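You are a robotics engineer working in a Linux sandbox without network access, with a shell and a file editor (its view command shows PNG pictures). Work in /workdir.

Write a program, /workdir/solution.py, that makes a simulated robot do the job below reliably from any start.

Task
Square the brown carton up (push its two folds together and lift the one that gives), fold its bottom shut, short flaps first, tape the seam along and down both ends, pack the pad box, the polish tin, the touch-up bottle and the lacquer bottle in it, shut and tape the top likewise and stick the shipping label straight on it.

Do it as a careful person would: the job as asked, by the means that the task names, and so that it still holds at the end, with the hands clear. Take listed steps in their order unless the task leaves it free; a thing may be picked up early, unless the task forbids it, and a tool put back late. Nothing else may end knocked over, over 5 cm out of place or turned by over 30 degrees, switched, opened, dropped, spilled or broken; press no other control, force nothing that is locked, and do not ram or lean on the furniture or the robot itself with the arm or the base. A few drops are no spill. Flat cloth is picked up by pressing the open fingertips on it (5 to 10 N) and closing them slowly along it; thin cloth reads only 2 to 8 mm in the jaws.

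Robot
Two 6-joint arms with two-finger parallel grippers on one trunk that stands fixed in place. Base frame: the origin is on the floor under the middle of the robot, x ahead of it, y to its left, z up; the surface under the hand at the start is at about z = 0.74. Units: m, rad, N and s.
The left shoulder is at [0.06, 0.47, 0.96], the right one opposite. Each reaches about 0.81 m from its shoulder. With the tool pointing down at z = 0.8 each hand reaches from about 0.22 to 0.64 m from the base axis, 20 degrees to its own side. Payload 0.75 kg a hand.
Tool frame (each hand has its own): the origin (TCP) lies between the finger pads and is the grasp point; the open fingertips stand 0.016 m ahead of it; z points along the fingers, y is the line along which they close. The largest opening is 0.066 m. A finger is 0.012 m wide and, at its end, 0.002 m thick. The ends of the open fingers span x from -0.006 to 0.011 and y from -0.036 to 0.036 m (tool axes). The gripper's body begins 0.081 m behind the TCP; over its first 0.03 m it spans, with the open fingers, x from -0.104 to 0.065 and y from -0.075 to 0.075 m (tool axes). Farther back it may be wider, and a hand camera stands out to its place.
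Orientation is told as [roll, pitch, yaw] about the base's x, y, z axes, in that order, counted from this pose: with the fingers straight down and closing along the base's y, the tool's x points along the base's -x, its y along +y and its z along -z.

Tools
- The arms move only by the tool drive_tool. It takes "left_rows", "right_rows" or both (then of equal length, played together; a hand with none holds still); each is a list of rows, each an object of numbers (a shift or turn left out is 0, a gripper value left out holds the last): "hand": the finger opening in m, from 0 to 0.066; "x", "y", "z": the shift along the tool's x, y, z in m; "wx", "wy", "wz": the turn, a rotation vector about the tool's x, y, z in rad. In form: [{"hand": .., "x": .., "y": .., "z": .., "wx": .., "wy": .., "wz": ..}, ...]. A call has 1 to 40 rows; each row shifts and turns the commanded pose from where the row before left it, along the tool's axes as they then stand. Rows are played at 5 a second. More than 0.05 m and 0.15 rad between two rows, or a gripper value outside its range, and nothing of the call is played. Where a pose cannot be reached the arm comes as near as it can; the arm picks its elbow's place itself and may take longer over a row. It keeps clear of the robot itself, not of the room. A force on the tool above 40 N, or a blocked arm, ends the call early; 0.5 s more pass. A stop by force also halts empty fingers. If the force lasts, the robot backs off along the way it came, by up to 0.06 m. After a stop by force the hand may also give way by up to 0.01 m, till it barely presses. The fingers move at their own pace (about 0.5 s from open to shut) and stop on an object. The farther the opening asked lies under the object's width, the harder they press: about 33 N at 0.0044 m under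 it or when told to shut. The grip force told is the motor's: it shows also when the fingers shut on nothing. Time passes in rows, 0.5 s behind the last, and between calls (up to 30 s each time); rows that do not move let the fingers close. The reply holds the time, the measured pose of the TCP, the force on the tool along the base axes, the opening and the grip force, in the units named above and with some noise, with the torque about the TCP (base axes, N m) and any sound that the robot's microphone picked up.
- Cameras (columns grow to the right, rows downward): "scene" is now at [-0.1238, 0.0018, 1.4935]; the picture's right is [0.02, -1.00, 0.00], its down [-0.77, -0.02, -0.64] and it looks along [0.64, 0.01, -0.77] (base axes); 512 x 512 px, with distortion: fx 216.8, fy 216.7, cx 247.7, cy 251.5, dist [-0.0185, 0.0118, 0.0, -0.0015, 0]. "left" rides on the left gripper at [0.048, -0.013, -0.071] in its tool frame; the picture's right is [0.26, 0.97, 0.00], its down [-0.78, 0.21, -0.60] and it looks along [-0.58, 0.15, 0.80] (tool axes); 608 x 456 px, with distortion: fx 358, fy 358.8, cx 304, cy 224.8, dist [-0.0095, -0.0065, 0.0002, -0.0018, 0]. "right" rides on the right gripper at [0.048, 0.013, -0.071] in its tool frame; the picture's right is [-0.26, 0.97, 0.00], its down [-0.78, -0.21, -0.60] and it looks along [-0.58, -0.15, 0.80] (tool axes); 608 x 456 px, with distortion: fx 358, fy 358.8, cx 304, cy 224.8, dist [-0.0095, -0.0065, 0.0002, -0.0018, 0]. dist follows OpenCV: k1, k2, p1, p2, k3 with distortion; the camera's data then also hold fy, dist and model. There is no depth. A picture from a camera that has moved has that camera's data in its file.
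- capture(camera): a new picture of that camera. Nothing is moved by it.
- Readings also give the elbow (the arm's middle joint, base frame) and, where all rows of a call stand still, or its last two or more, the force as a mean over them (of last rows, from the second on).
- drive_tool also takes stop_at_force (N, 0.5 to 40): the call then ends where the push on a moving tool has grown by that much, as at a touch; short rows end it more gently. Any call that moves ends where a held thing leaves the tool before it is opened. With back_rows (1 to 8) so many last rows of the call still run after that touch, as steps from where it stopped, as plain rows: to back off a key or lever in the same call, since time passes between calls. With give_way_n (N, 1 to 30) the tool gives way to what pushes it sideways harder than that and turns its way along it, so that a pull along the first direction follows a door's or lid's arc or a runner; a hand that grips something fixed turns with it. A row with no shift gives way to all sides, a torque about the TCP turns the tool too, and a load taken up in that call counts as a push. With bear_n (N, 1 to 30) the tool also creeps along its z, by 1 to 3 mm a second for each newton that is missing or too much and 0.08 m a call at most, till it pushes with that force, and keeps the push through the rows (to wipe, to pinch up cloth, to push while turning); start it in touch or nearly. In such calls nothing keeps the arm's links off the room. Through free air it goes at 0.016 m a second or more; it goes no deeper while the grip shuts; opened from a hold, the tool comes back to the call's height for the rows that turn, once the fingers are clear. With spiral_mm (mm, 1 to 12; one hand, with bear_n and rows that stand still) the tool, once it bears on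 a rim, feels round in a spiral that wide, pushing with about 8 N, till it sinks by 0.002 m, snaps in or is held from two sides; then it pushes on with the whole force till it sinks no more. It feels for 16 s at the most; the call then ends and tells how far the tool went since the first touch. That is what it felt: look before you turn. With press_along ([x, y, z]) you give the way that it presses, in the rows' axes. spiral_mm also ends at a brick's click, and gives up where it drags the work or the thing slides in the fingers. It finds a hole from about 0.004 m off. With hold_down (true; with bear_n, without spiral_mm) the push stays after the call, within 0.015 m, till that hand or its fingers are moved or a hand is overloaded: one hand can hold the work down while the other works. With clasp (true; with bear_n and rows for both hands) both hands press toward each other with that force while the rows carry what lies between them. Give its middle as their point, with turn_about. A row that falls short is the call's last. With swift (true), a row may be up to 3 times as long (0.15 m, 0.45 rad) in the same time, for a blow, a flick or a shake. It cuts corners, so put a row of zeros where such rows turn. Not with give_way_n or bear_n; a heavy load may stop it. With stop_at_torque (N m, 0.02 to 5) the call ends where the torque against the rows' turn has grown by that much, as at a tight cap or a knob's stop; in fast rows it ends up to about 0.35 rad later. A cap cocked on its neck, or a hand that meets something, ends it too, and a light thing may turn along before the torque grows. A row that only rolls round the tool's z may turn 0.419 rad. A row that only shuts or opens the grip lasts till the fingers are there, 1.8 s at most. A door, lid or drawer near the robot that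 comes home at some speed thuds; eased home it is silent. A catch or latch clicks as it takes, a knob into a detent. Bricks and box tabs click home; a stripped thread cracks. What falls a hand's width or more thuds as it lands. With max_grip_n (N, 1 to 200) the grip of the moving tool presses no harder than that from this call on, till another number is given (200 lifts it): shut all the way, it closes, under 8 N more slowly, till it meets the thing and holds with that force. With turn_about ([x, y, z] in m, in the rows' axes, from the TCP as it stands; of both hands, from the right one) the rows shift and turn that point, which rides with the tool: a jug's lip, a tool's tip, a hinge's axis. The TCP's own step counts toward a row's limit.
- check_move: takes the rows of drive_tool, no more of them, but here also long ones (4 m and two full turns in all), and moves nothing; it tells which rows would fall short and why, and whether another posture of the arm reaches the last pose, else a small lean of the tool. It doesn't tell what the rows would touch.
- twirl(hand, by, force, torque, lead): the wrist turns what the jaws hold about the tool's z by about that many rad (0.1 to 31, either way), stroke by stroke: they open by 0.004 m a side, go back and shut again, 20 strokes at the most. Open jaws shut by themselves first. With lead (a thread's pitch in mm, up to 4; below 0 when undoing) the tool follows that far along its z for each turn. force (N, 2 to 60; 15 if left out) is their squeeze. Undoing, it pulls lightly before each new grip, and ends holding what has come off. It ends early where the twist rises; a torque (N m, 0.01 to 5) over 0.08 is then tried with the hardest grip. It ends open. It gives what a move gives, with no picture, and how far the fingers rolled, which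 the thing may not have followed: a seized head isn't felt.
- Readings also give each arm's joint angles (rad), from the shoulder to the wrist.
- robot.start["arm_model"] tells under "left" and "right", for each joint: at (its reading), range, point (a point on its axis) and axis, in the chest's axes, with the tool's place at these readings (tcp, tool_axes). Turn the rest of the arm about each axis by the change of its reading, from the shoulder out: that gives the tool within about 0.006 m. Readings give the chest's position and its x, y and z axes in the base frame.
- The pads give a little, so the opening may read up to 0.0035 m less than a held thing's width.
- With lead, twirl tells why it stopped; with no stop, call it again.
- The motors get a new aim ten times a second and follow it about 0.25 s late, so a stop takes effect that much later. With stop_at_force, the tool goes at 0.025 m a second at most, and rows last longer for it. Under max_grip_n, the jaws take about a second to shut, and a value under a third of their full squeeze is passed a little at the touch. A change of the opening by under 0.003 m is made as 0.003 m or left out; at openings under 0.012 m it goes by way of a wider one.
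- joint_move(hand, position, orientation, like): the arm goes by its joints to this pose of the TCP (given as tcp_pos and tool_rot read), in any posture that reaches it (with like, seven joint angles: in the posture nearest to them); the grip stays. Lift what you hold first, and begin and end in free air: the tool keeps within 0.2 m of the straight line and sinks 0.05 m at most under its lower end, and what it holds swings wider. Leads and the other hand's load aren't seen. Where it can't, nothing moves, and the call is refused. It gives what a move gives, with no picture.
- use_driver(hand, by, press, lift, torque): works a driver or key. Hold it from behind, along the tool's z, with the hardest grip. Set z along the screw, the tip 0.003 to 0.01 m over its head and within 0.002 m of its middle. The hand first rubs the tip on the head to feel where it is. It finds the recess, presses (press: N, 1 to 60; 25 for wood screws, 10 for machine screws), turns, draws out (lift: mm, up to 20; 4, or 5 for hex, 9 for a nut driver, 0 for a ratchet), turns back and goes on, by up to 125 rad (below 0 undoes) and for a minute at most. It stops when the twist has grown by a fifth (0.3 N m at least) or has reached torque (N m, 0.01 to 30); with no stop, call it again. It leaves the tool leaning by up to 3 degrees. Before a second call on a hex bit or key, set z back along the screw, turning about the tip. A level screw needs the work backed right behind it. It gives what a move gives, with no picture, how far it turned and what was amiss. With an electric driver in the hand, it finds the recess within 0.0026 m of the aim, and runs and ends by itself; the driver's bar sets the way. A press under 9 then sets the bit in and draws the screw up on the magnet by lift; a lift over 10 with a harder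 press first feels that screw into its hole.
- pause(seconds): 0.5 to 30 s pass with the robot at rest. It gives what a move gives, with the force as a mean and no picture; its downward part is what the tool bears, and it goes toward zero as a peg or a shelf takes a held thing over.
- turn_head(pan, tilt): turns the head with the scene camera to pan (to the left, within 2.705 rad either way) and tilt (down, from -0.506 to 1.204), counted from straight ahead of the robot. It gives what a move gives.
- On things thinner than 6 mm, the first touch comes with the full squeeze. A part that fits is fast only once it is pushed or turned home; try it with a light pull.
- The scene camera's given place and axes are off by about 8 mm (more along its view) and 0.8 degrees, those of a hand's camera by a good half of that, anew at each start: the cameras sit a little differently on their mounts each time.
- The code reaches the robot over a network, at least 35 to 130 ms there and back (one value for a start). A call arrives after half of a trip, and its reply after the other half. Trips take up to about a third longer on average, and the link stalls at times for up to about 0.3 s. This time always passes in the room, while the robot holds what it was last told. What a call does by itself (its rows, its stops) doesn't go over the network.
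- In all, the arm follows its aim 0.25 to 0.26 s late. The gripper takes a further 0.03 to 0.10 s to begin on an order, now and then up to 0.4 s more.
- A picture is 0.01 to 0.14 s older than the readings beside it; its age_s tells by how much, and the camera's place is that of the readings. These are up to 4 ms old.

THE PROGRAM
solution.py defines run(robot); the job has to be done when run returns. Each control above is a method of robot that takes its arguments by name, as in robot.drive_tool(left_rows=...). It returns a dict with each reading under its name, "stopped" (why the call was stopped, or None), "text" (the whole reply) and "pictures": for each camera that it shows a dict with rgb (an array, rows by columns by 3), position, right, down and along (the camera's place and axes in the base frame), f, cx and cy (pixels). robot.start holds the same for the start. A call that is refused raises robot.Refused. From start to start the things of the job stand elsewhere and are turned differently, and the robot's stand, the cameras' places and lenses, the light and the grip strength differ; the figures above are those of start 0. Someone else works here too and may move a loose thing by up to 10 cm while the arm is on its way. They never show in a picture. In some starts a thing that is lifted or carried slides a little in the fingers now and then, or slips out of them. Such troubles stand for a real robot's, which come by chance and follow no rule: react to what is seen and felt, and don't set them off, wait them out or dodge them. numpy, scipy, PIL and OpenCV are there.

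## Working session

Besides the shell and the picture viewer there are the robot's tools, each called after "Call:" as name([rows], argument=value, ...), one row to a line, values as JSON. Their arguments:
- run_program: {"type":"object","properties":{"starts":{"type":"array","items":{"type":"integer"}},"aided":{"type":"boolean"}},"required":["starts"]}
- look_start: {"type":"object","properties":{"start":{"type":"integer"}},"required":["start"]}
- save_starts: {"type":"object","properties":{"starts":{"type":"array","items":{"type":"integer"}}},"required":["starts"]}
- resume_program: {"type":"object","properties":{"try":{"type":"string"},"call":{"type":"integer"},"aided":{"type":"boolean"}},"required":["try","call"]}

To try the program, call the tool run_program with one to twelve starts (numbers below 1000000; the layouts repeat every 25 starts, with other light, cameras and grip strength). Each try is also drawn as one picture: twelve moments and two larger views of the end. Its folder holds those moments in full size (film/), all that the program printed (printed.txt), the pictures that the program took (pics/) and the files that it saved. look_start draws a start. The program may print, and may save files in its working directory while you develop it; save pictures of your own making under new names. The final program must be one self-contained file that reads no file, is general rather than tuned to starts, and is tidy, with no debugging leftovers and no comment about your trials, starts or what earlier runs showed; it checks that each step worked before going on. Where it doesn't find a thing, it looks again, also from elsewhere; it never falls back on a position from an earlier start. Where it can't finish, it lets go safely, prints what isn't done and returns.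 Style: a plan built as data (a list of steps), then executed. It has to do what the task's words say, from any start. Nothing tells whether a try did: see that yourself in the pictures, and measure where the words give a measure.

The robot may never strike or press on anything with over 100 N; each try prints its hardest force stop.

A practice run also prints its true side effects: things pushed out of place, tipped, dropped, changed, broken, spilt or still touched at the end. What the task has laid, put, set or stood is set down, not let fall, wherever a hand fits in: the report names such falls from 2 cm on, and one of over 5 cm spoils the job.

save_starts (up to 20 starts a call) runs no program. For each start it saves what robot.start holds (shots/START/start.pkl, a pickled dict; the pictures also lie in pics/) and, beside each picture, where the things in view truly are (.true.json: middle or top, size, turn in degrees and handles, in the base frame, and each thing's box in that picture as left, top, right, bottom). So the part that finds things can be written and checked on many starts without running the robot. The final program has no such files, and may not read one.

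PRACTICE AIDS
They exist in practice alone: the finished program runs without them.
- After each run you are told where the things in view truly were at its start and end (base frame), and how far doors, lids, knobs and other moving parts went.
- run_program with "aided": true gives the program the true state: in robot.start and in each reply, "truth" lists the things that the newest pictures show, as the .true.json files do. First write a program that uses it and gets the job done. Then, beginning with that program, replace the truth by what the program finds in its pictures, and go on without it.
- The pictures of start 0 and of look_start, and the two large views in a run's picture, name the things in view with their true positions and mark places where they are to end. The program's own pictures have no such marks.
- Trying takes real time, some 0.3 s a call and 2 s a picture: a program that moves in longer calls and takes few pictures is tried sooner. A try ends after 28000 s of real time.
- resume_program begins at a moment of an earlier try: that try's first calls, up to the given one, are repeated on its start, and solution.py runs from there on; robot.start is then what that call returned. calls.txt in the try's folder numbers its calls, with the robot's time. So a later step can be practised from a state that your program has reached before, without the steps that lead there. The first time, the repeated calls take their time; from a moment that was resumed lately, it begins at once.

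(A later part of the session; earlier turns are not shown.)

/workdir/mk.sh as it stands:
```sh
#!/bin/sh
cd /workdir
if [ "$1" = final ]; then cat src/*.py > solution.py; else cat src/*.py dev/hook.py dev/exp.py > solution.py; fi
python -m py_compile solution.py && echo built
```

```bash
cd /workdir && cat src/d_flat.py src/e_box.py src/f_tape.py
```

```text
# ---------------------------------------------------------------- the flat carton
# Its frame lies on the table under the middle of its lowest wall, with x along the folds and y toward the left fold.

SQUARING_PLACE = level(0.36, -0.04, TABLE, 0)


def lay_carton(job, flat, angle=2):
    """Notes where the carton lies, and how far it is opened."""
    job.flat = flat
    shift = WIDTH * cos(angle)
    job.body.things['carton'] = [block(flat, (-HEIGHT / 2 - FLAP, HEIGHT / 2 + FLAP),
                                       (-LENGTH / 2 - max(shift, 0) - CARD, LENGTH / 2 - min(shift, 0) + CARD),
                                       (0, WIDTH * sin(angle) + 2 * CARD))]


def drag_way(side, x, y, yaw, height, push):
    """The open fingertips on top of the flat carton."""
    flat = level(x, y, TABLE, yaw)
    spot = flat.at(0, 0.04, 0.008 + height) if side == 'left' else flat.at(0, -0.17, 0.011 + height)
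    return fingertips_at(spot, leaning(INWARD[side] * flat.R[:, 1], 20), TIP_FRONT, WIDE, -UP * push)


def drag_carton(job, goal):
    here, there = ((*frame.p[:2], frame.yaw) for frame in (job.flat, goal))
    keys = [(*here, 0.05, 0), (*here, 0.01, 0), (*here, 0, 0), (*here, 0, 7),
            (*there, 0, 7), (*there, 0, 0), (*there, 0.01, 0), (*there, 0.04, 0)]
    job.body.approach(SIDES, drag_way, keys)
    job.body.sweep(SIDES, drag_way, keys)


def fold_pose(flat, table_errors):
    """The left hand's open fingers along the left fold, and one finger of the right behind the other fold.

    The carton is opened by `angle`. The hands stand off by `gap` and `rise`, and push with `share` of their force.
    """
    def pose(side, angle, gap, rise, share):
        def by_angle(*values):
            return np.interp(angle, (2, 10, 20, 30, 45, 60, 80, 95, 110, 125, 135), values)

        inward, lift = INWARD[side] * flat.R[:, 1], rise + table_errors[side]
        push = share * by_angle(22, 19, 10, 7, 5.5, 4.5, 3, 1.7, 0.4, 0, 0)
        if side == 'left':
            lean = np.interp(angle, (25, 70), (20, 47))
            point = flat.at(0, LENGTH / 2 + CARD + gap, lift + 0.012 * sin(lean) - 0.001)
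            return fingertips_at(point, leaning(inward, lean), TIP_BACK, WIDE, inward * push)
        fold = flat.at(0, -LENGTH / 2 - WIDTH * cos(angle), CARD + WIDTH * sin(angle))
        outside = gap + by_angle(3, 3, 3, 3, 3, 3, 3, 3, 5, 7.6, 8.5) / 1000
        below = by_angle(-0.5, -0.5, -0.5, -0.5, 0, 2, 5.7, 5.7, 5.7, 5.7, 4.2) / 1000
        R = flat.R @ turn_about((1, 0, 0), by_angle(22, 22, 20, 18, 15, 13, 12, 12, 14, 17, 23)) @ HAND_DOWN
        down = share * by_angle(0.3, 1.3, 1.5, 1.5, 2, 3, 7, 7, 7, 5.5, 4.6)
        point = fold - inward * outside + UP * (lift - below) + R[:, 1] * 0.025
        return fingertips_at(point, R, opening=0.05, force=inward * push - UP * down)
    return pose


def feel_table(job, flat):
    """Sets both hands' fingertips on the table beside the folds; returns how high each hand finds it."""
    body, pose = job.body, fold_pose(flat, dict.fromkeys(SIDES, 0.0))

    def lowered(side, height):
        return pose(side, 2, 0.015, height - (0.0075 if side == 'right' else -0.001), 0)

    body.travel({side: ways_through(side, pose, [(2, 0.015, 0.05, 0), (2, 0, 0, 0), (80, 0, 0, 0)]) for side in SIDES})
    body.sweep(SIDES, pose, [(2, 0.015, 0.05, 0), (2, 0.015, 0.012, 0)])
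    body.settle(*SIDES)
    body.sweep(SIDES, lowered, [(0.01,), (-0.004,)], step=0.003)
    errors = {side: body.miss(side)[2] - 0.004 for side in SIDES}
    print('table', errors)
    body.sweep(SIDES, lowered, [(-0.004,), (0.008,)], step=0.003)
    return errors


def open_carton(job):
    """Pushes the folds together, lifts the right one over and holds it beyond square, so that it springs back to square."""
    body = job.body
    pose = fold_pose(job.flat, feel_table(job, job.flat))
    body.glide({side: pose(side, 2, 0.012, 0.002 * (side == 'left'), 0) for side in SIDES}, step=0.003)
    body.glide({side: pose(side, 2, 0, 0.002 * (side == 'left'), 0) for side in SIDES}, step=0.003)
    body.sweep(SIDES, pose, [(2, 0, 0, 0), (2, 0, 0, 0.1), (2, 0, 0, 1)])
    body.sweep(SIDES, pose, [(2, 0, 0, 1), (10, 0, 0, 1)], step=0.003)
    body.sweep(SIDES, pose, [(10, 0, 0, 1), (30, 0, 0, 1)], step=0.006)
    body.sweep(SIDES, pose, [(30, 0, 0, 1), (60, 0, 0, 1)], step=0.007)
    body.sweep(SIDES, pose, [(60, 0, 0, 1), (82, 0, 0, 1)], step=0.007)
    body.sweep(['left'], pose, [(82, 0, 0, 1), (82, 0, 0, 0), (82, 0.02, 0.015, 0), (82, 0.12, 0.08, 0)], step=0.015)
    body.sweep(['right'], pose, [(82, 0, 0, 1), (135, 0, 0, 1)], step=0.007)
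    body.wait(25)
    body.sweep(['right'], pose, [(135, 0, 0, 1), (112, 0, 0.003, 0.6), (98, 0.002, 0.012, 0), (80, 0.01, 0.025, 0),
                                 (80, 0.03, 0.06, 0)], step=0.007)


def stand_carton_up(job):
    """Rolls the squared carton onto its top flaps."""
    flat = job.flat
    x, y, _ = SQUARING_PLACE.p
    roll_box(job, (*flat.p[:2], 0.84, flat.yaw + 90, 10), (x + 0.027, y, 0.86, 90, 100), 0.93)


# ---------------------------------------------------------------- the standing carton
# Its frame lies in the middle of its upper rim, with x along the seam.

def stand_box(job, box, flaps=FLAP, flare=0.0):
    """Notes where the carton stands, and how high and wide its upper flaps reach."""
    job.box = box
    job.body.things['carton'] = [block(box, (-LENGTH / 2 - CARD, LENGTH / 2 + CARD),
                                       (-WIDTH / 2 - CARD - flare, WIDTH / 2 + CARD + flare),
                                       (TABLE - box.p[2], flaps))]


def cage_way(side, x, y, z, yaw, lift, gap):
    """The open fingers either side of one of two opposite corners."""
    box, sign = level(x, y, z, yaw), INWARD[side]
    inward = sign * box.R @ unit((1, 1, 0))
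    corner = box.at(-sign * (LENGTH / 2 + CARD), -sign * (WIDTH / 2 + CARD), lift - 0.0185)
    return fingertips_at(corner + inward * (0.031 - gap), leaning(inward, 35), TIP_BACK, WIDE)


def slide_box(job, goal):
    """Slides and turns the standing carton, caged between the hands by two corners."""
    start = job.box
    here = (*start.p, start.yaw)
    there = (*goal.p[:2], start.p[2], goal.yaw + np.clip((goal.yaw - start.yaw) / 2, -5, 5))     # it lags in the cage
    keys = [(*here, 0.03, 0.05), (*here, 0, 0.02), (*here, 0, 0.003),
            (*there, 0, 0.003), (*there, 0, 0.02), (*there, 0.03, 0.05)]
    job.body.approach(SIDES, cage_way, keys)
    job.body.sweep(SIDES, cage_way, keys, step=0.009)


def clasp_way(side, x, y, z, yaw, roll, gap, force):
    """The open fingertips flat on one end wall; at roll 0 the hand's bulky side is up."""
    axis = heading(yaw)
    inward, across = INWARD[side] * axis, turn_about(axis, roll) @ -UP
    tilt = np.interp(roll, (0, 180), (8, -8))
    R = axes_from(inward * cos(tilt) + across * sin(tilt), across)
    point = vec(x, y, z) - inward * (LENGTH / 2 + CARD + gap + 0.006 * abs(sin(tilt)))
    return fingertips_at(point, R, opening=WIDE, force=inward * force)


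def roll_box(job, start, end, height):
    """Clasps the carton by its end walls, lifts it, rolls it and sets it down.

    `start` and `end` are the point between the hands, its yaw and the hands' roll.
    """
    body, force = job.body, 5
    high_start, high_end = ((*key[:2], height, *key[3:]) for key in (start, end))
    near_start, near_end = ((*key[:2], key[2] + 0.03, *key[3:]) for key in (start, end))
    lift = [(*near_start, 0.035, 0), (*start, 0.012, 0), (*start, 0.004, 0), (*start, 0, 0),
            (*start, 0, force / 2), (*start, 0, force), (*high_start, 0, force)]
    roll = [lift[-1], (*high_end, 0, force)]
    lower = [roll[-1], (*end, 0, force), (*end, 0, 0), (*end, 0.015, 0), (*near_end, 0.035, 0)]
    body.approach(SIDES, clasp_way, lift, roll, lower)
    body.sweep(SIDES, clasp_way, lift)
    body.sweep(SIDES, clasp_way, roll, step=0.011)
    body.sweep(SIDES, clasp_way, lower, step=0.007)


def flap_way(hinge, out, R, opening, angle, radius, gap, push, face=1):
    """The fingertips on a flap that is folded in by `angle`: on its outer face (1) or its inner (-1)."""
    along = UP * cos(angle) - out * sin(angle)
    normal = face * (out * cos(angle) + UP * sin(angle))
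    point = hinge + along * radius + normal * (CARD * (face > 0) + gap + 0.006 * abs(normal @ R[:, 0]))
    return fingertips_at(point, R, opening=opening, force=-normal * push)


def short_flap_pose(box):
    def pose(side, angle, radius, gap, push):
        out = -INWARD[side] * box.R[:, 0]
        R = leaning(out, -np.interp(angle, (45, 110), (20, 12)))
        return flap_way(box.p + out * LENGTH / 2 - UP * CARD, out, R, 0.0, angle, radius, gap, push)
    return pose


def long_flap_pose(box, face=1):
    def pose(side, angle, radius, gap, push):
        out = -INWARD[side] * box.R[:, 1]
        R = leaning(-out, np.interp(angle, (-50, 0, 25), (8, 20, 45)) if face > 0 else np.interp(angle, (-75, 0), (25, 38)))
        return flap_way(box.p + out * WIDTH / 2, out, R, WIDE, angle, radius, gap, push, face)
    return pose


def bend_flaps(job, pose, near, bend, seconds, away):
    """Both hands come near a pair of flaps, bend them, hold them so and leave them."""
    body = job.body
    bend, away = near[-1:] + bend, bend[-1:] + away
    body.approach(SIDES, pose, near, bend, away)
    body.sweep(SIDES, pose, near)
    body.settle(*SIDES)
    body.sweep(SIDES, pose, bend, step=0.004)
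    body.wait(seconds)
    body.sweep(SIDES, pose, away, step=0.006)


def fold_short_flaps(job):
    """Folds both short flaps far in and holds them, so that they spring back to about level."""
    bend_flaps(job, short_flap_pose(job.box), near=[(0, 0.07, 0.025, 0), (0, 0.06, 0.008, 0)],
               bend=[(5, 0.06, 0, 0), (45, 0.057, 0, 2), (90, 0.05, 0, 3), (149, 0.047, 0, 6)],
               seconds=30,
               away=[(120, 0.047, 0.002, 1), (80, 0.047, 0.004, 0), (60, 0.047, 0.02, 0), (0, 0.07, 0.03, 0)])


def fold_long_flaps(job):
    """Folds both long flaps down; they spring back half way.

    While they lean outward, upright fingers push their edges: a push on their faces would lift the carton.
    """
    bend_flaps(job, long_flap_pose(job.box), near=[(-45, 0.095, 0.02, 0), (-60, 0.075, 0.01, 0)],
               bend=[(-35, 0.045, 0, 2), (0, 0.043, 0, 5), (30, 0.045, 0, 7), (90, 0.045, 0, 7)], seconds=8,
               away=[(45, 0.045, 0, 0), (30, 0.045, 0, 0), (30, 0.06, 0.03, 0)])


def flare_long_flaps(job):
    """Bends both long flaps outward, so that a hand fits between them."""
    bend_flaps(job, long_flap_pose(job.box, face=-1), near=[(0, 0.1, 0.02, 0), (0, 0.055, 0.02, 0)],
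               bend=[(0, 0.055, 0.008, 0), (-25, 0.055, 0.003, 4), (-50, 0.053, 0, 6), (-72, 0.05, 0, 6)], seconds=3,
               away=[(-45, 0.053, 0, 0), (-30, 0.055, 0.015, 0), (-30, 0.085, 0.04, 0)])


# ---------------------------------------------------------------- taping
# The gun's frame lies in its roller, with x away from the handle, y toward the roll and z up as it lies.

def gun_grasp(x, y, z, pitch):
    return Frame(vec(x, y, z), rot_y(-math.radians(pitch)) @ HAND_DOWN @ yawed(180))


GUN_GRASP = gun_grasp(-0.187, 0.0316, -0.003, 10)       # the tool as it takes the lying gun
GUN_HANGING = gun_grasp(-0.193, 0.033, -0.007, 52)      # and once the gun has swung down to its stop
GUN_BALLS = np.array([(x, y, z, 0.018) for x, y in ((0, 0), (-0.012, 0.018), (-0.035, 0.03)) for z in (-0.014, 0.014)]
                     + [(-0.105 + 0.027 * cos(a), 0.06 + 0.027 * sin(a), 0, 0.034) for a in range(0, 360, 60)]
                     + [(x, 0.0316, 0, 0.02) for x in np.linspace(-0.17, -0.283, 5)])


def gun_load(grasp):
    balls = np.c_[grasp.local(GUN_BALLS[:, :3]), GUN_BALLS[:, 3]]
    return Load(balls, 0.35, grasp.local((-0.11, 0.04, 0)), grasp.local(ZERO))


def gun_pose(box, grasp):
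    """The roller at `along` and `height` from the middle of the lid, the handle raised by `pitch`."""
    def pose(_, along, height, pitch, push_along, push_up):
        seam = box.R[:, 0]
        x, y = -seam * cos(pitch) - UP * sin(pitch), -seam * sin(pitch) + UP * cos(pitch)
        gun = Frame(box.at(along, 0, CARD + height), np.c_[x, y, np.cross(x, y)])
        return Way(*(gun * grasp), force=seam * push_along + UP * push_up)
    return pose


def hold_pose(box):
    """The right hand's open fingertips on the lid, one on each long flap."""
    def pose(_, along, across, height, push):
        R = leaning(heading(box.yaw + np.interp(height, (0, 0.045), (52, 40))), 40)
        return fingertips_at(box.at(along, across, CARD + height), R, TIP_FRONT, WIDE, -UP * push)
    return pose


TAIL = 0.045
GUN_NEAR = [(-0.142, -0.01, 92, 0, 0), (-0.13, -TAIL, 92, 0, 0)]
GUN_UP_WALL = [GUN_NEAR[-1], (-0.115, -TAIL, 92, 0, 0), (-0.115, -TAIL, 92, 5, 0), (-0.115, -0.012, 92, 5, 1),
               (-0.115, -0.004, 92, 0, 1), (-0.117, 0.017, 92, 0, 1), (-0.095, 0.017, 92, 1, 0),
               (-0.092, 0.012, 92, 0, -7), (-0.08, 0.012, 92, 1, -8)]
GUN_ALONG = [GUN_UP_WALL[-1], (0, 0.012, 62, 1, -8), (0.088, 0.012, 38, 1, -8)]
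GUN_DOWN_WALL = [GUN_ALONG[-1], (0.1, 0.012, 35, 1, -6), (0.112, 0.01, 35, 2, 0), (0.123, 0.006, 35, 2, 0),
                 (0.123, -0.012, 35, 0, -1), (0.115, -0.012, 35, -5, -1), (0.115, -0.03, 35, -5, -2),
                 (0.115, -TAIL, 35, -5, -2)]
GUN_CUT = [GUN_DOWN_WALL[-1], (0.115, -TAIL, 58, -5, 0)]
GUN_AWAY = [GUN_CUT[-1], (0.115, -TAIL, 58, 0, 0), (0.135, -0.05, 58, 0, 0), (0.135, 0.03, 58, 0, 0)]
HOLD_FAR = [(0.065, 0, 0.07, 0), (0.065, 0, 0.04, 0), (0.065, 0, 0, 20)]
HOLD_ASIDE = [HOLD_FAR[-1], (0.065, 0, 0, 0), (0.065, -0.01, 0.02, 0), (-0.03, -0.16, 0.05, 0)]
HOLD_NEAR = [HOLD_ASIDE[-1], (-0.05, 0, 0.04, 0), (-0.05, 0, 0.005, 0), (-0.05, 0, 0, 0), (-0.05, 0, 0, 15)]
HOLD_AWAY = [HOLD_NEAR[-1], (-0.05, 0, 0, 0), (-0.05, 0, 0.03, 0), HOLD_ASIDE[-1]]
GUN_KEYS = GUN_NEAR + GUN_UP_WALL + GUN_ALONG + GUN_DOWN_WALL + GUN_CUT + GUN_AWAY
HOLD_KEYS = HOLD_FAR + HOLD_ASIDE + HOLD_NEAR + HOLD_AWAY


def note_gun(job, gun):
    job.gun = gun
    job.body.things['gun'] = [block(gun, (-0.16, 0.013), (-0.013, 0.114), (-0.029, 0.029)),
                              block(gun, (-0.296, -0.16), (0.02, 0.043), (-0.029, 0.016))]


def take_gun(job):
    """Takes the gun by its handle, gently at first so that it swings down to its stop as it is lifted."""
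    body = job.body
    way = Way(*(job.gun * GUN_GRASP), 0.05)
    body.travel({'left': [raised(way, 0.08), way, raised(way, 0.26)]})
    body.glide({'left': raised(way, 0.03)})
    body.settle('left')
    body.glide({'left': way}, step=0.008)
    body.grip('left', 0.0, max_grip_n=12)
    body.wait(1)
    del body.things['gun']
    body.shift('left', UP * 0.16, step=0.008)
    body.wait(1)
    body.grip('left', 0.0, max_grip_n=200)
    body.arms['left'].load, body.arms['left'].opening = gun_load(GUN_HANGING), 0.02
    body.shift('left', UP * 0.08)
    return GUN_HANGING


def put_gun_back(job):
    body = job.body
    way = Way(*(job.gun * GUN_GRASP))
    body.travel({'left': [raised(way, 0.22), way]}, step=0.025)
    body.glide({'left': raised(way, 0.145)}, step=0.015)
    body.arms['left'].load = EMPTY
    body.grip('left', 0.0, max_grip_n=12)
    body.glide({'left': raised(way, 0.002)}, step=0.008)
    body.grip('left', 0.05, max_grip_n=200)
    body.shift('left', UP * 0.08, step=0.015)
    note_gun(job, job.gun)


def lay_tape(job, grasp):
    """One strip: up the near end wall, along the seam and down the far one, while the right hand holds the lid."""
    body = job.body
    gun, hold = gun_pose(job.box, grasp), hold_pose(job.box)
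    body.approach(['left'], gun, GUN_KEYS)
    body.sweep(['left'], gun, GUN_NEAR)
    body.settle('left')
    body.approach(['right'], hold, HOLD_KEYS)
    body.sweep(['right'], hold, HOLD_FAR, step=0.005)
    body.sweep(['left'], gun, GUN_UP_WALL, step=0.005)
    body.sweep(['right'], hold, HOLD_ASIDE, step=0.015)
    body.sweep(['left'], gun, GUN_ALONG, step=0.006)
    body.sweep(['right'], hold, HOLD_NEAR, step=0.012)
    body.sweep(['left'], gun, GUN_DOWN_WALL, step=0.005)
    body.sweep(['left'], gun, GUN_CUT, step=0.006)
    body.sweep(['left'], gun, GUN_AWAY)
    body.sweep(['right'], hold, HOLD_AWAY, step=0.015)
```

```bash
cd /workdir && cat src/g_goods.py src/h_label.py dev/cal.py dev/cal2.py; ./mk.sh
```

```text
# ---------------------------------------------------------------- the goods
# A good's frame lies in the middle of its underside; the pad box's x runs along its length.

SQUEEZE = 12


def note_good(job, good, frame):
    job.places[good.name] = frame
    job.body.things[good.name] = [block(frame, (-good.length / 2, good.length / 2),
                                        (-good.width / 2, good.width / 2), (0, good.height))]


def hold_on(good, facing, lean, offset=0.0, roll=0, skew=0):
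    """The tool in a good's frame: its bulky side toward `facing`, its pads `offset` along from the middle."""
    R = yawed(facing + skew) @ turn_about((1, 0, 0), roll) @ leaning(vec(1, 0, 0), lean)
    return Frame(heading(facing) * offset + UP * good.grip_height - R @ vec(TIP_MIDDLE, 0, TIP - 0.007), R)


def facings(good):
    return range(0, 360, 15 if good.length == good.width else 180)


def hold_styles(good):
    """The leans and slants that a good may be taken with, the plainest first."""
    leans = range(10, 61, 10)
    if good.length == good.width:
        return [(lean,) for lean in leans]
    styles = itertools.product((0, *leans), (0, -0.015, -0.025), (0, -8, 8, -16, 16), (0, -10, 10, -20, 20))
    return sorted(styles, key=lambda style: np.abs(style) @ (0.5, 800, 2.5, 2))


def descent(side, way, height):
    """Ways that come straight down to this one, leaning away from the shoulder where the reach needs it."""
    def easiest(tool):
        return max(map(leeway, joint_choices(side, tool)), default=-1)

    wanted, sideways = min(0.2, easiest(way) - 0.005), np.cross(way.p - SHOULDER[side], UP)
    ways, lean = [way], 0
    for rise in height * np.linspace(0, 1, 6 + int(height / 0.015))[1:] ** 1.3:
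        while easiest(high := Way(way.p + UP * rise, turn_about(sideways, lean) @ way.R)) < wanted and lean < 40:
            lean += 2
        ways.insert(0, high)
    return ways


def ease_of(job, side, tool, ignore):
    """How well an arm can come down to a tool pose, by its leeway and its gap to other things; or None."""
    if max(map(leeway, joint_choices(side, tool)), default=-1) < 0.035:
        return None
    ways = descent(side, Way(*tool), 0.06)
    start, least = best_start(side, ways)
    if least < 0.03:
        return None
    q = trace(side, ways, start)[-1]
    gap = job.body.room(side, q, WIDE, ignore)[1:-1].min()
    hand = job.body.arms[side].balls(q)[8:]
    if gap < 0.004 or abs(q[4]) < 0.15 or (hand[:, 2] - hand[:, 3]).min() < TABLE + 0.005:
        return None
    return 3 * min(least, 0.2) + 15 * min(gap, 0.03) - 0.08 * abs(q[5]) - 0.05 * abs(q[3])


def best_facing(job, side, good, frames, style):
    """Of all these frames and facings, the easiest to hold a good in: its ease, the frame and the hold."""
    options = [(ease, frame, hold) for frame in frames for facing in facings(good)
               if (ease := ease_of(job, side, frame * (hold := hold_on(good, facing, *style)), [good.name]))]
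    return max(options, key=lambda option: option[0], default=None)


def pick_good(job, good, side, hold):
    body, frame = job.body, job.places[good.name]
    ways = descent(side, Way(*(frame * hold)), 0.06)
    ways[0] = ways[0]._replace(opening=min(WIDE, good.grip_width + 0.03))
    body.travel({side: ways})
    body.follow({side: ways[1:4]})
    body.settle(side)
    body.follow({side: ways[4:]})
    body.grip(side, 0.0, max_grip_n=SQUEEZE)
    body.wait(0.5)
    print('held', body.opening(side), body.miss(side))
    del body.things[good.name]
    radius = norm((good.length, good.height)) / 2
    body.arms[side].load = Load(np.array([[*hold.local(UP * good.height / 2), radius]]))
    body.arms[side].opening = good.grip_width
    body.follow({side: [way._replace(opening=None) for way in ways[-2::-1]]})


def set_good(job, good, side, hold, frame, height):
    body = job.body
    ways = descent(side, raised(Way(*(frame * hold)), 0.002), height)
    body.travel({side: ways}, step=0.025)
    middle = len(ways) // 3
    body.follow({side: ways[1:middle]})
    body.settle(side)
    body.follow({side: ways[middle:]})
    body.arms[side].load = EMPTY
    body.grip(side, min(WIDE, body.opening(side) + 0.014), max_grip_n=200)
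    body.follow({side: ways[-2::-1]})


# ---------------------------------------------------------------- the label
# Its frame lies in its middle, with x along its length, from the end that stands over the feeder's edge.

LABEL_LENGTH, LABEL_WIDTH, LABEL_HEIGHT, PINCH = 0.09, 0.076, 0.815, 0.017


def note_label(job, label):
    job.label = label
    job.body.things['feeder'] = [block(label, (-0.021, 0.1), (-0.062, 0.062), (TABLE - LABEL_HEIGHT, 0))]


def pinch_pose(label, hand):
    """The left fingers over and under the label's near end, pitched down; `hand` tells to which side the hand bulks."""
    def pose(_, ahead, height, pitch, opening):
        along = label.R[:, 0]
        R = axes_from(along * cos(pitch) - UP * sin(pitch), hand * label.R[:, 1])
        return fingertips_at(label.at(PINCH - LABEL_LENGTH / 2 + ahead, 0, height), R, opening=opening)
    return pose


def take_label(job, hand, pitch):
    body, pose = job.body, pinch_pose(job.label, hand)
    near = [(-0.05, 0.03, pitch, 0.03), (-0.03, 0, pitch, 0.03)]
    pinch = [near[-1], (0, 0, pitch, 0.03)]
    peel = [(0, 0, pitch, 0), (-0.002, 0.02, pitch, 0), (0.01, 0.06, pitch, 0), (0, 0.13, pitch, 0)]
    body.approach(['left'], pose, near, pinch, peel)
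    body.sweep(['left'], pose, near)
    body.settle('left')
    body.sweep(['left'], pose, pinch, step=0.005)
    body.grip('left', 0.0)
    body.wait(0.5)
    for a, b in zip(peel, peel[1:]):
        body.sweep(['left'], pose, [a, b], step=0.004)


def smoothing_pose(spot):
    """The right hand's fingertips on the label where it lies."""
    def pose(_, along, height, push):
        return fingertips_at(spot.at(along, 0, height), leaning(-spot.R[:, 0], 30), TIP_FRONT, 0.04, -UP * push)
    return pose


def lay_label(job, hand):
    """Lays the label on the lid, far end first; the right hand holds that down while the left lets go."""
    body = job.body
    spot = job.box * level(0, -0.02, CARD, 180)
    pinch, smooth = pinch_pose(spot, hand), smoothing_pose(spot)
    near = [(0.018, 0.1, 35, 0), (0.018, 0.06, 35, 0)]
    lay = [near[-1], (0.018, 0.048, 35, 0), (0.009, 0.035, 35, 0), (0.004, 0.02, 35, 0), (0.001, 0.008, 35, 0)]
    leave = [(0.001, 0.008, 35, 0.008), (-0.03, 0.012, 35, 0.008), (-0.06, 0.05, 35, 0.008)]
    body.approach(['left'], pinch, near, lay, leave)
    body.sweep(['left'], pinch, near)
    body.settle('left')
    for a, b in zip(lay, lay[1:]):
        body.sweep(['left'], pinch, [a, b], step=0.004)
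    hold = [(0.035, 0.05, 0), (0.035, 0.012, 0), (0.035, 0, 0), (0.035, 0, 8)]
    body.approach(['right'], smooth, hold)
    body.sweep(['right'], smooth, hold, step=0.005)
    body.grip('left', 0.008)
    for a, b in zip(leave, leave[1:]):
        body.sweep(['left'], pinch, [a, b], step=0.004)
    body.rest('left')
    keys = hold[-1:]
    for before, along in itertools.pairwise(np.linspace(0.035, -0.04, 6)):
        keys = keys[-1:] + [(before, 0, 0), (before, 0.012, 0), (along, 0.012, 0), (along, 0, 0), (along, 0, 10), (along, 0, 10)]
        body.sweep(['right'], smooth, keys)
    body.sweep(['right'], smooth, [keys[-1], (along, 0, 0), (along, 0.05, 0)])


exec(open('/workdir/dev/kin.py').read()); exec(open('/workdir/dev/vis0.py').read())
from scipy.optimize import least_squares
from scipy.ndimage import map_coordinates
def calib_run(n,st):
    C=caps(n,st); t={x['name']:x for d in C for x in d['truth']}
    yaw=np.radians(t['brown carton inside']['yaw']+90)
    bw=A(t['brown carton back wall']['centre']); lw=A(t['brown carton left wall']['centre'])
    a=A(t['brown carton back bottom flap']['centre']); c=A(t['brown carton back top flap']['centre'])
    yaw=np.arctan2(*(c-a)[[1,0]]); 
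    O=((bw+Rz(yaw)@[0,.1,0])+(lw-Rz(yaw)@[0,.07,0]))/2; O[2]=0.74
    W=lambda P:A(P)@Rz(yaw).T+O
    # groups of alternative 3D edges (outermost wins), outward dir
    E=[]
    for s in(1,-1):
        E.append(([( [s*.121,-.19,z],[s*.121,-.01,z]) for z in(.0125,.0095)]+[([s*.1175,-.19,.004],[s*.1175,-.01,.001])],[s,0,0],'sil'))
        E.append(([( [s*.121,.01,z],[s*.121,.13,z]) for z in(.0,.003)]+[([s*.1175,.01,.0118],[s*.1175,.13,.0075])],[s,0,0],'sil'))
        E.append(([([s*.06,.0015,.011],[s*.11,.0015,.011])],[0,1,0],'slit'))
    E.append(([([-.04,-.2,z],[.04,-.2,z]) for z in(.005,.0125)],[0,-1,0],'sil'))
    E.append(([([-.04,.14,z],[.04,.14,z]) for z in(.0,.007)],[0,1,0],'sil'))
    out=[]
    for d in C:
        cam=Cam(d['pic']); im=cv2.GaussianBlur(cam.rgb.astype(np.float32),(0,0),0.8); br=(im[...,0]-im[...,2])/(im.sum(-1)+30)*3; lum=im.mean(-1)
        dark=(lum<75)&(br<0.25); dark=cv2.morphologyEx(dark.astype(np.uint8),cv2.MORPH_OPEN,np.ones((11,11))); dark=cv2.dilate(dark,np.ones((9,9)))
        x=np.zeros(6); piv=O
        def P(x): R=rv2R(x[:3]); return cam.p+x[3:],R@cam.R
        for rng in(45,30,16,8,5,4):
            p,R=P(x); pts=[];nr=[];tg=[]
            for alts,o,kind in E:
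                m=24 if kind=='sil' and abs(o[0]) else 12
                T=np.linspace(0,1,m)[:,None]; Q=A([W(A(a)+(A(b)-A(a))*T) for a,b in alts])
                U=cam.proj(Q,p,R); tn=U[0,-1]-U[0,0]; nn=unit([-tn[1],tn[0]])
                if nn@(cam.proj(Q[0,0]+Rz(yaw)@A(o)*0.002,p,R)-U[0,0])<0: nn=-nn
                k=np.argmax(U@nn,0); Q=Q[k,np.arange(m)]; U=U[k,np.arange(m)]
                s=np.arange(-rng,rng+.1,0.5)
                for q,u in zip(Q,U):
                    S=u+s[:,None]*nn
                    if not(3<u[0]<lum.shape[1]-4 and 3<u[1]<lum.shape[0]-4): continue
                    if kind=='sil':
                        g=-np.gradient(map_coordinates(br,S.T[::-1],order=1,mode='nearest')); th=0.02
                    else:
                        v=map_coordinates(lum,S.T[::-1],order=1,mode='nearest'); g=cv2.GaussianBlur((v.max()-v)[None],(0,0),2)[0]; th=30
                    i=np.argmax(g)
                    if g[i]<th or i in(0,len(s)-1): continue
                    v=S[i]; vi=np.clip(v.astype(int),0,A(lum.shape[::-1])-1)
                    if dark[vi[1],vi[0]]: continue
                    pts.append(q);nr.append(nn);tg.append(v)
            pts,nr,tg=A(pts),A(nr),A(tg)
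            f=lambda x:np.r_[((cam.proj(pts,*P(x))-tg)*nr).sum(1),x[:3]/0.06*rng/4,x[3:]/0.012*rng/4]
            r=least_squares(f,x,loss='cauchy',f_scale=max(rng/6,0.7),x_scale=[.01]*3+[.003]*3); x=r.x
        res=r.fun[:-6]; p,R=P(x)
        out.append(dict(cam=d['cam'],rep=d['rep'],p0=cam.p,R0=cam.R,p=p,R=R,n=int((abs(res)<1.5).sum()),N=len(res),pts=pts[abs(res)<2],nr=nr[abs(res)<2],tg=tg[abs(res)<2],c=cam))
    return out
if __name__=='__main__':
  for st in(1,2):
    o=calib_run(8,st); pickle.dump([{k:v for k,v in x.items() if k!='c'}|dict(intr=(x['c'].f,x['c'].c,x['c'].dist)) for x in o],open('/tmp/cal%d.pkl'%st,'wb'))
    for x in o[:8]+o[23:30]:
        h=x['cam']
        if h=='scene': print(np.round((x['p']-x['p0'])*1000),np.round(np.degrees(R2rv(x['R']@x['R0'].T)),1),x['n']); continue
        pt,Rt=pose(x['rep'],h); dR=x['R']@x['R0'].T; tcp=x['p']+dR@(pt-x['p0'])
        print(h[0],np.round(q6(x['rep'],h),1),'tcp err',np.round((tcp-pt)*1000),'rot base',np.round(np.degrees(R2rv(dR)),1),'tool',np.round(np.degrees(Rt.T@R2rv(dR)),1),x['n'],x['N'])
exec(open('/workdir/dev/kin.py').read()); exec(open('/workdir/dev/vis0.py').read())
from scipy.optimize import least_squares
def axes(h,q):
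    s=SG[h]; p,R,e,w=fk(h,q,True); Ra=Rz(s*q[0]); Rf=Ra@Ry(q[1]+q[2]); R4=Rf@Rz(s*q[3])
    return [(SH[h],A([0,0,s])),(SH[h],Ra[:,1]),(e,Ra[:,1]),(w,s*Rf[:,2]),(w,R4[:,1]),(w,s*R[:,2])]
def grav(h,q):
    p,R,e,w=fk(h,q,True); ms=[(0.8,SH[h]+(e-SH[h])*0.68,1),(0.32,e+(w-e)*0.35,2),(0.41,e+(w-e)*0.8,3),(0.12,w+R[:,2]*0.045,4),(0.6,w+R[:,2]*0.105-R[:,0]*0.015,5)]
    return A([sum(np.cross(c-o,[0,0,-9.81*m])@a for m,c,k in ms if k>=j) for j,(o,a) in enumerate(axes(h,q))])
if __name__=='__main__':
 for st in(1,2):
  D_=pickle.load(open('/tmp/cal%d.pkl'%st,'rb'))
  for h in('left','right'):
    V=[x for x in D_ if x['cam']==h and x['n']>0.85*x['N'] and x['n']>60]
    for x in V:
        c=Cam.__new__(Cam); c.f,c.c,c.dist=x['intr']; x['c']=c
        pt,Rt=pose(x['rep'],h); x['q']=ik(h,pt,Rt); x['cp']=Rt.T@(x['p0']-pt); x['cR']=Rt.T@x['R0']; x['g']=grav(h,x['q'])
    def model(x,th,mode):
        q=x['q']+th[:6]
        if mode>=1: q=q+np.r_[0,th[12:17]]*x['g']
        if mode>=2: q=q+np.r_[0,th[17:22]]*np.tanh(x['g']/0.03)
        p,R=fk(h,q)
        if mode>=3: Rb=rv2R(th[22:25]); p=SH[h]+Rb@(p-SH[h])+th[25:28]; R=Rb@R
        return p+R@(x['cp']+th[9:12]),R@x['cR']@rv2R(th[6:9])
    for mode,n in((0,12),(1,17),(2,22),(3,28)):
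        sg=np.r_[[.05]*6,[.01]*3,[.004]*3,.01,.01,.05,.05,.2,[.02]*5,[.02]*3,[.01]*3][:n]
        f=lambda th:np.concatenate([((x['c'].proj(x['pts'],*model(x,th,mode))-x['tg'])*x['nr']).sum(1) for x in V]+[th/sg*2])
        r=least_squares(f,np.zeros(n),loss='soft_l1',x_scale=sg); th=r.x
        print(st,h,len(V),mode,'med',np.round(np.median(abs(r.fun)),2),'rms',np.round(r.fun.std(),2),'dq',np.round(np.degrees(th[:6]),1),'cam',np.round(np.degrees(th[6:9]),1),np.round(th[9:12]*1e3),'flex',np.round(np.degrees(th[12:17]),1),'play',np.round(np.degrees(th[17:22]),1),np.round(np.degrees(th[22:25]),1),np.round(th[25:]*1e3))
built
```

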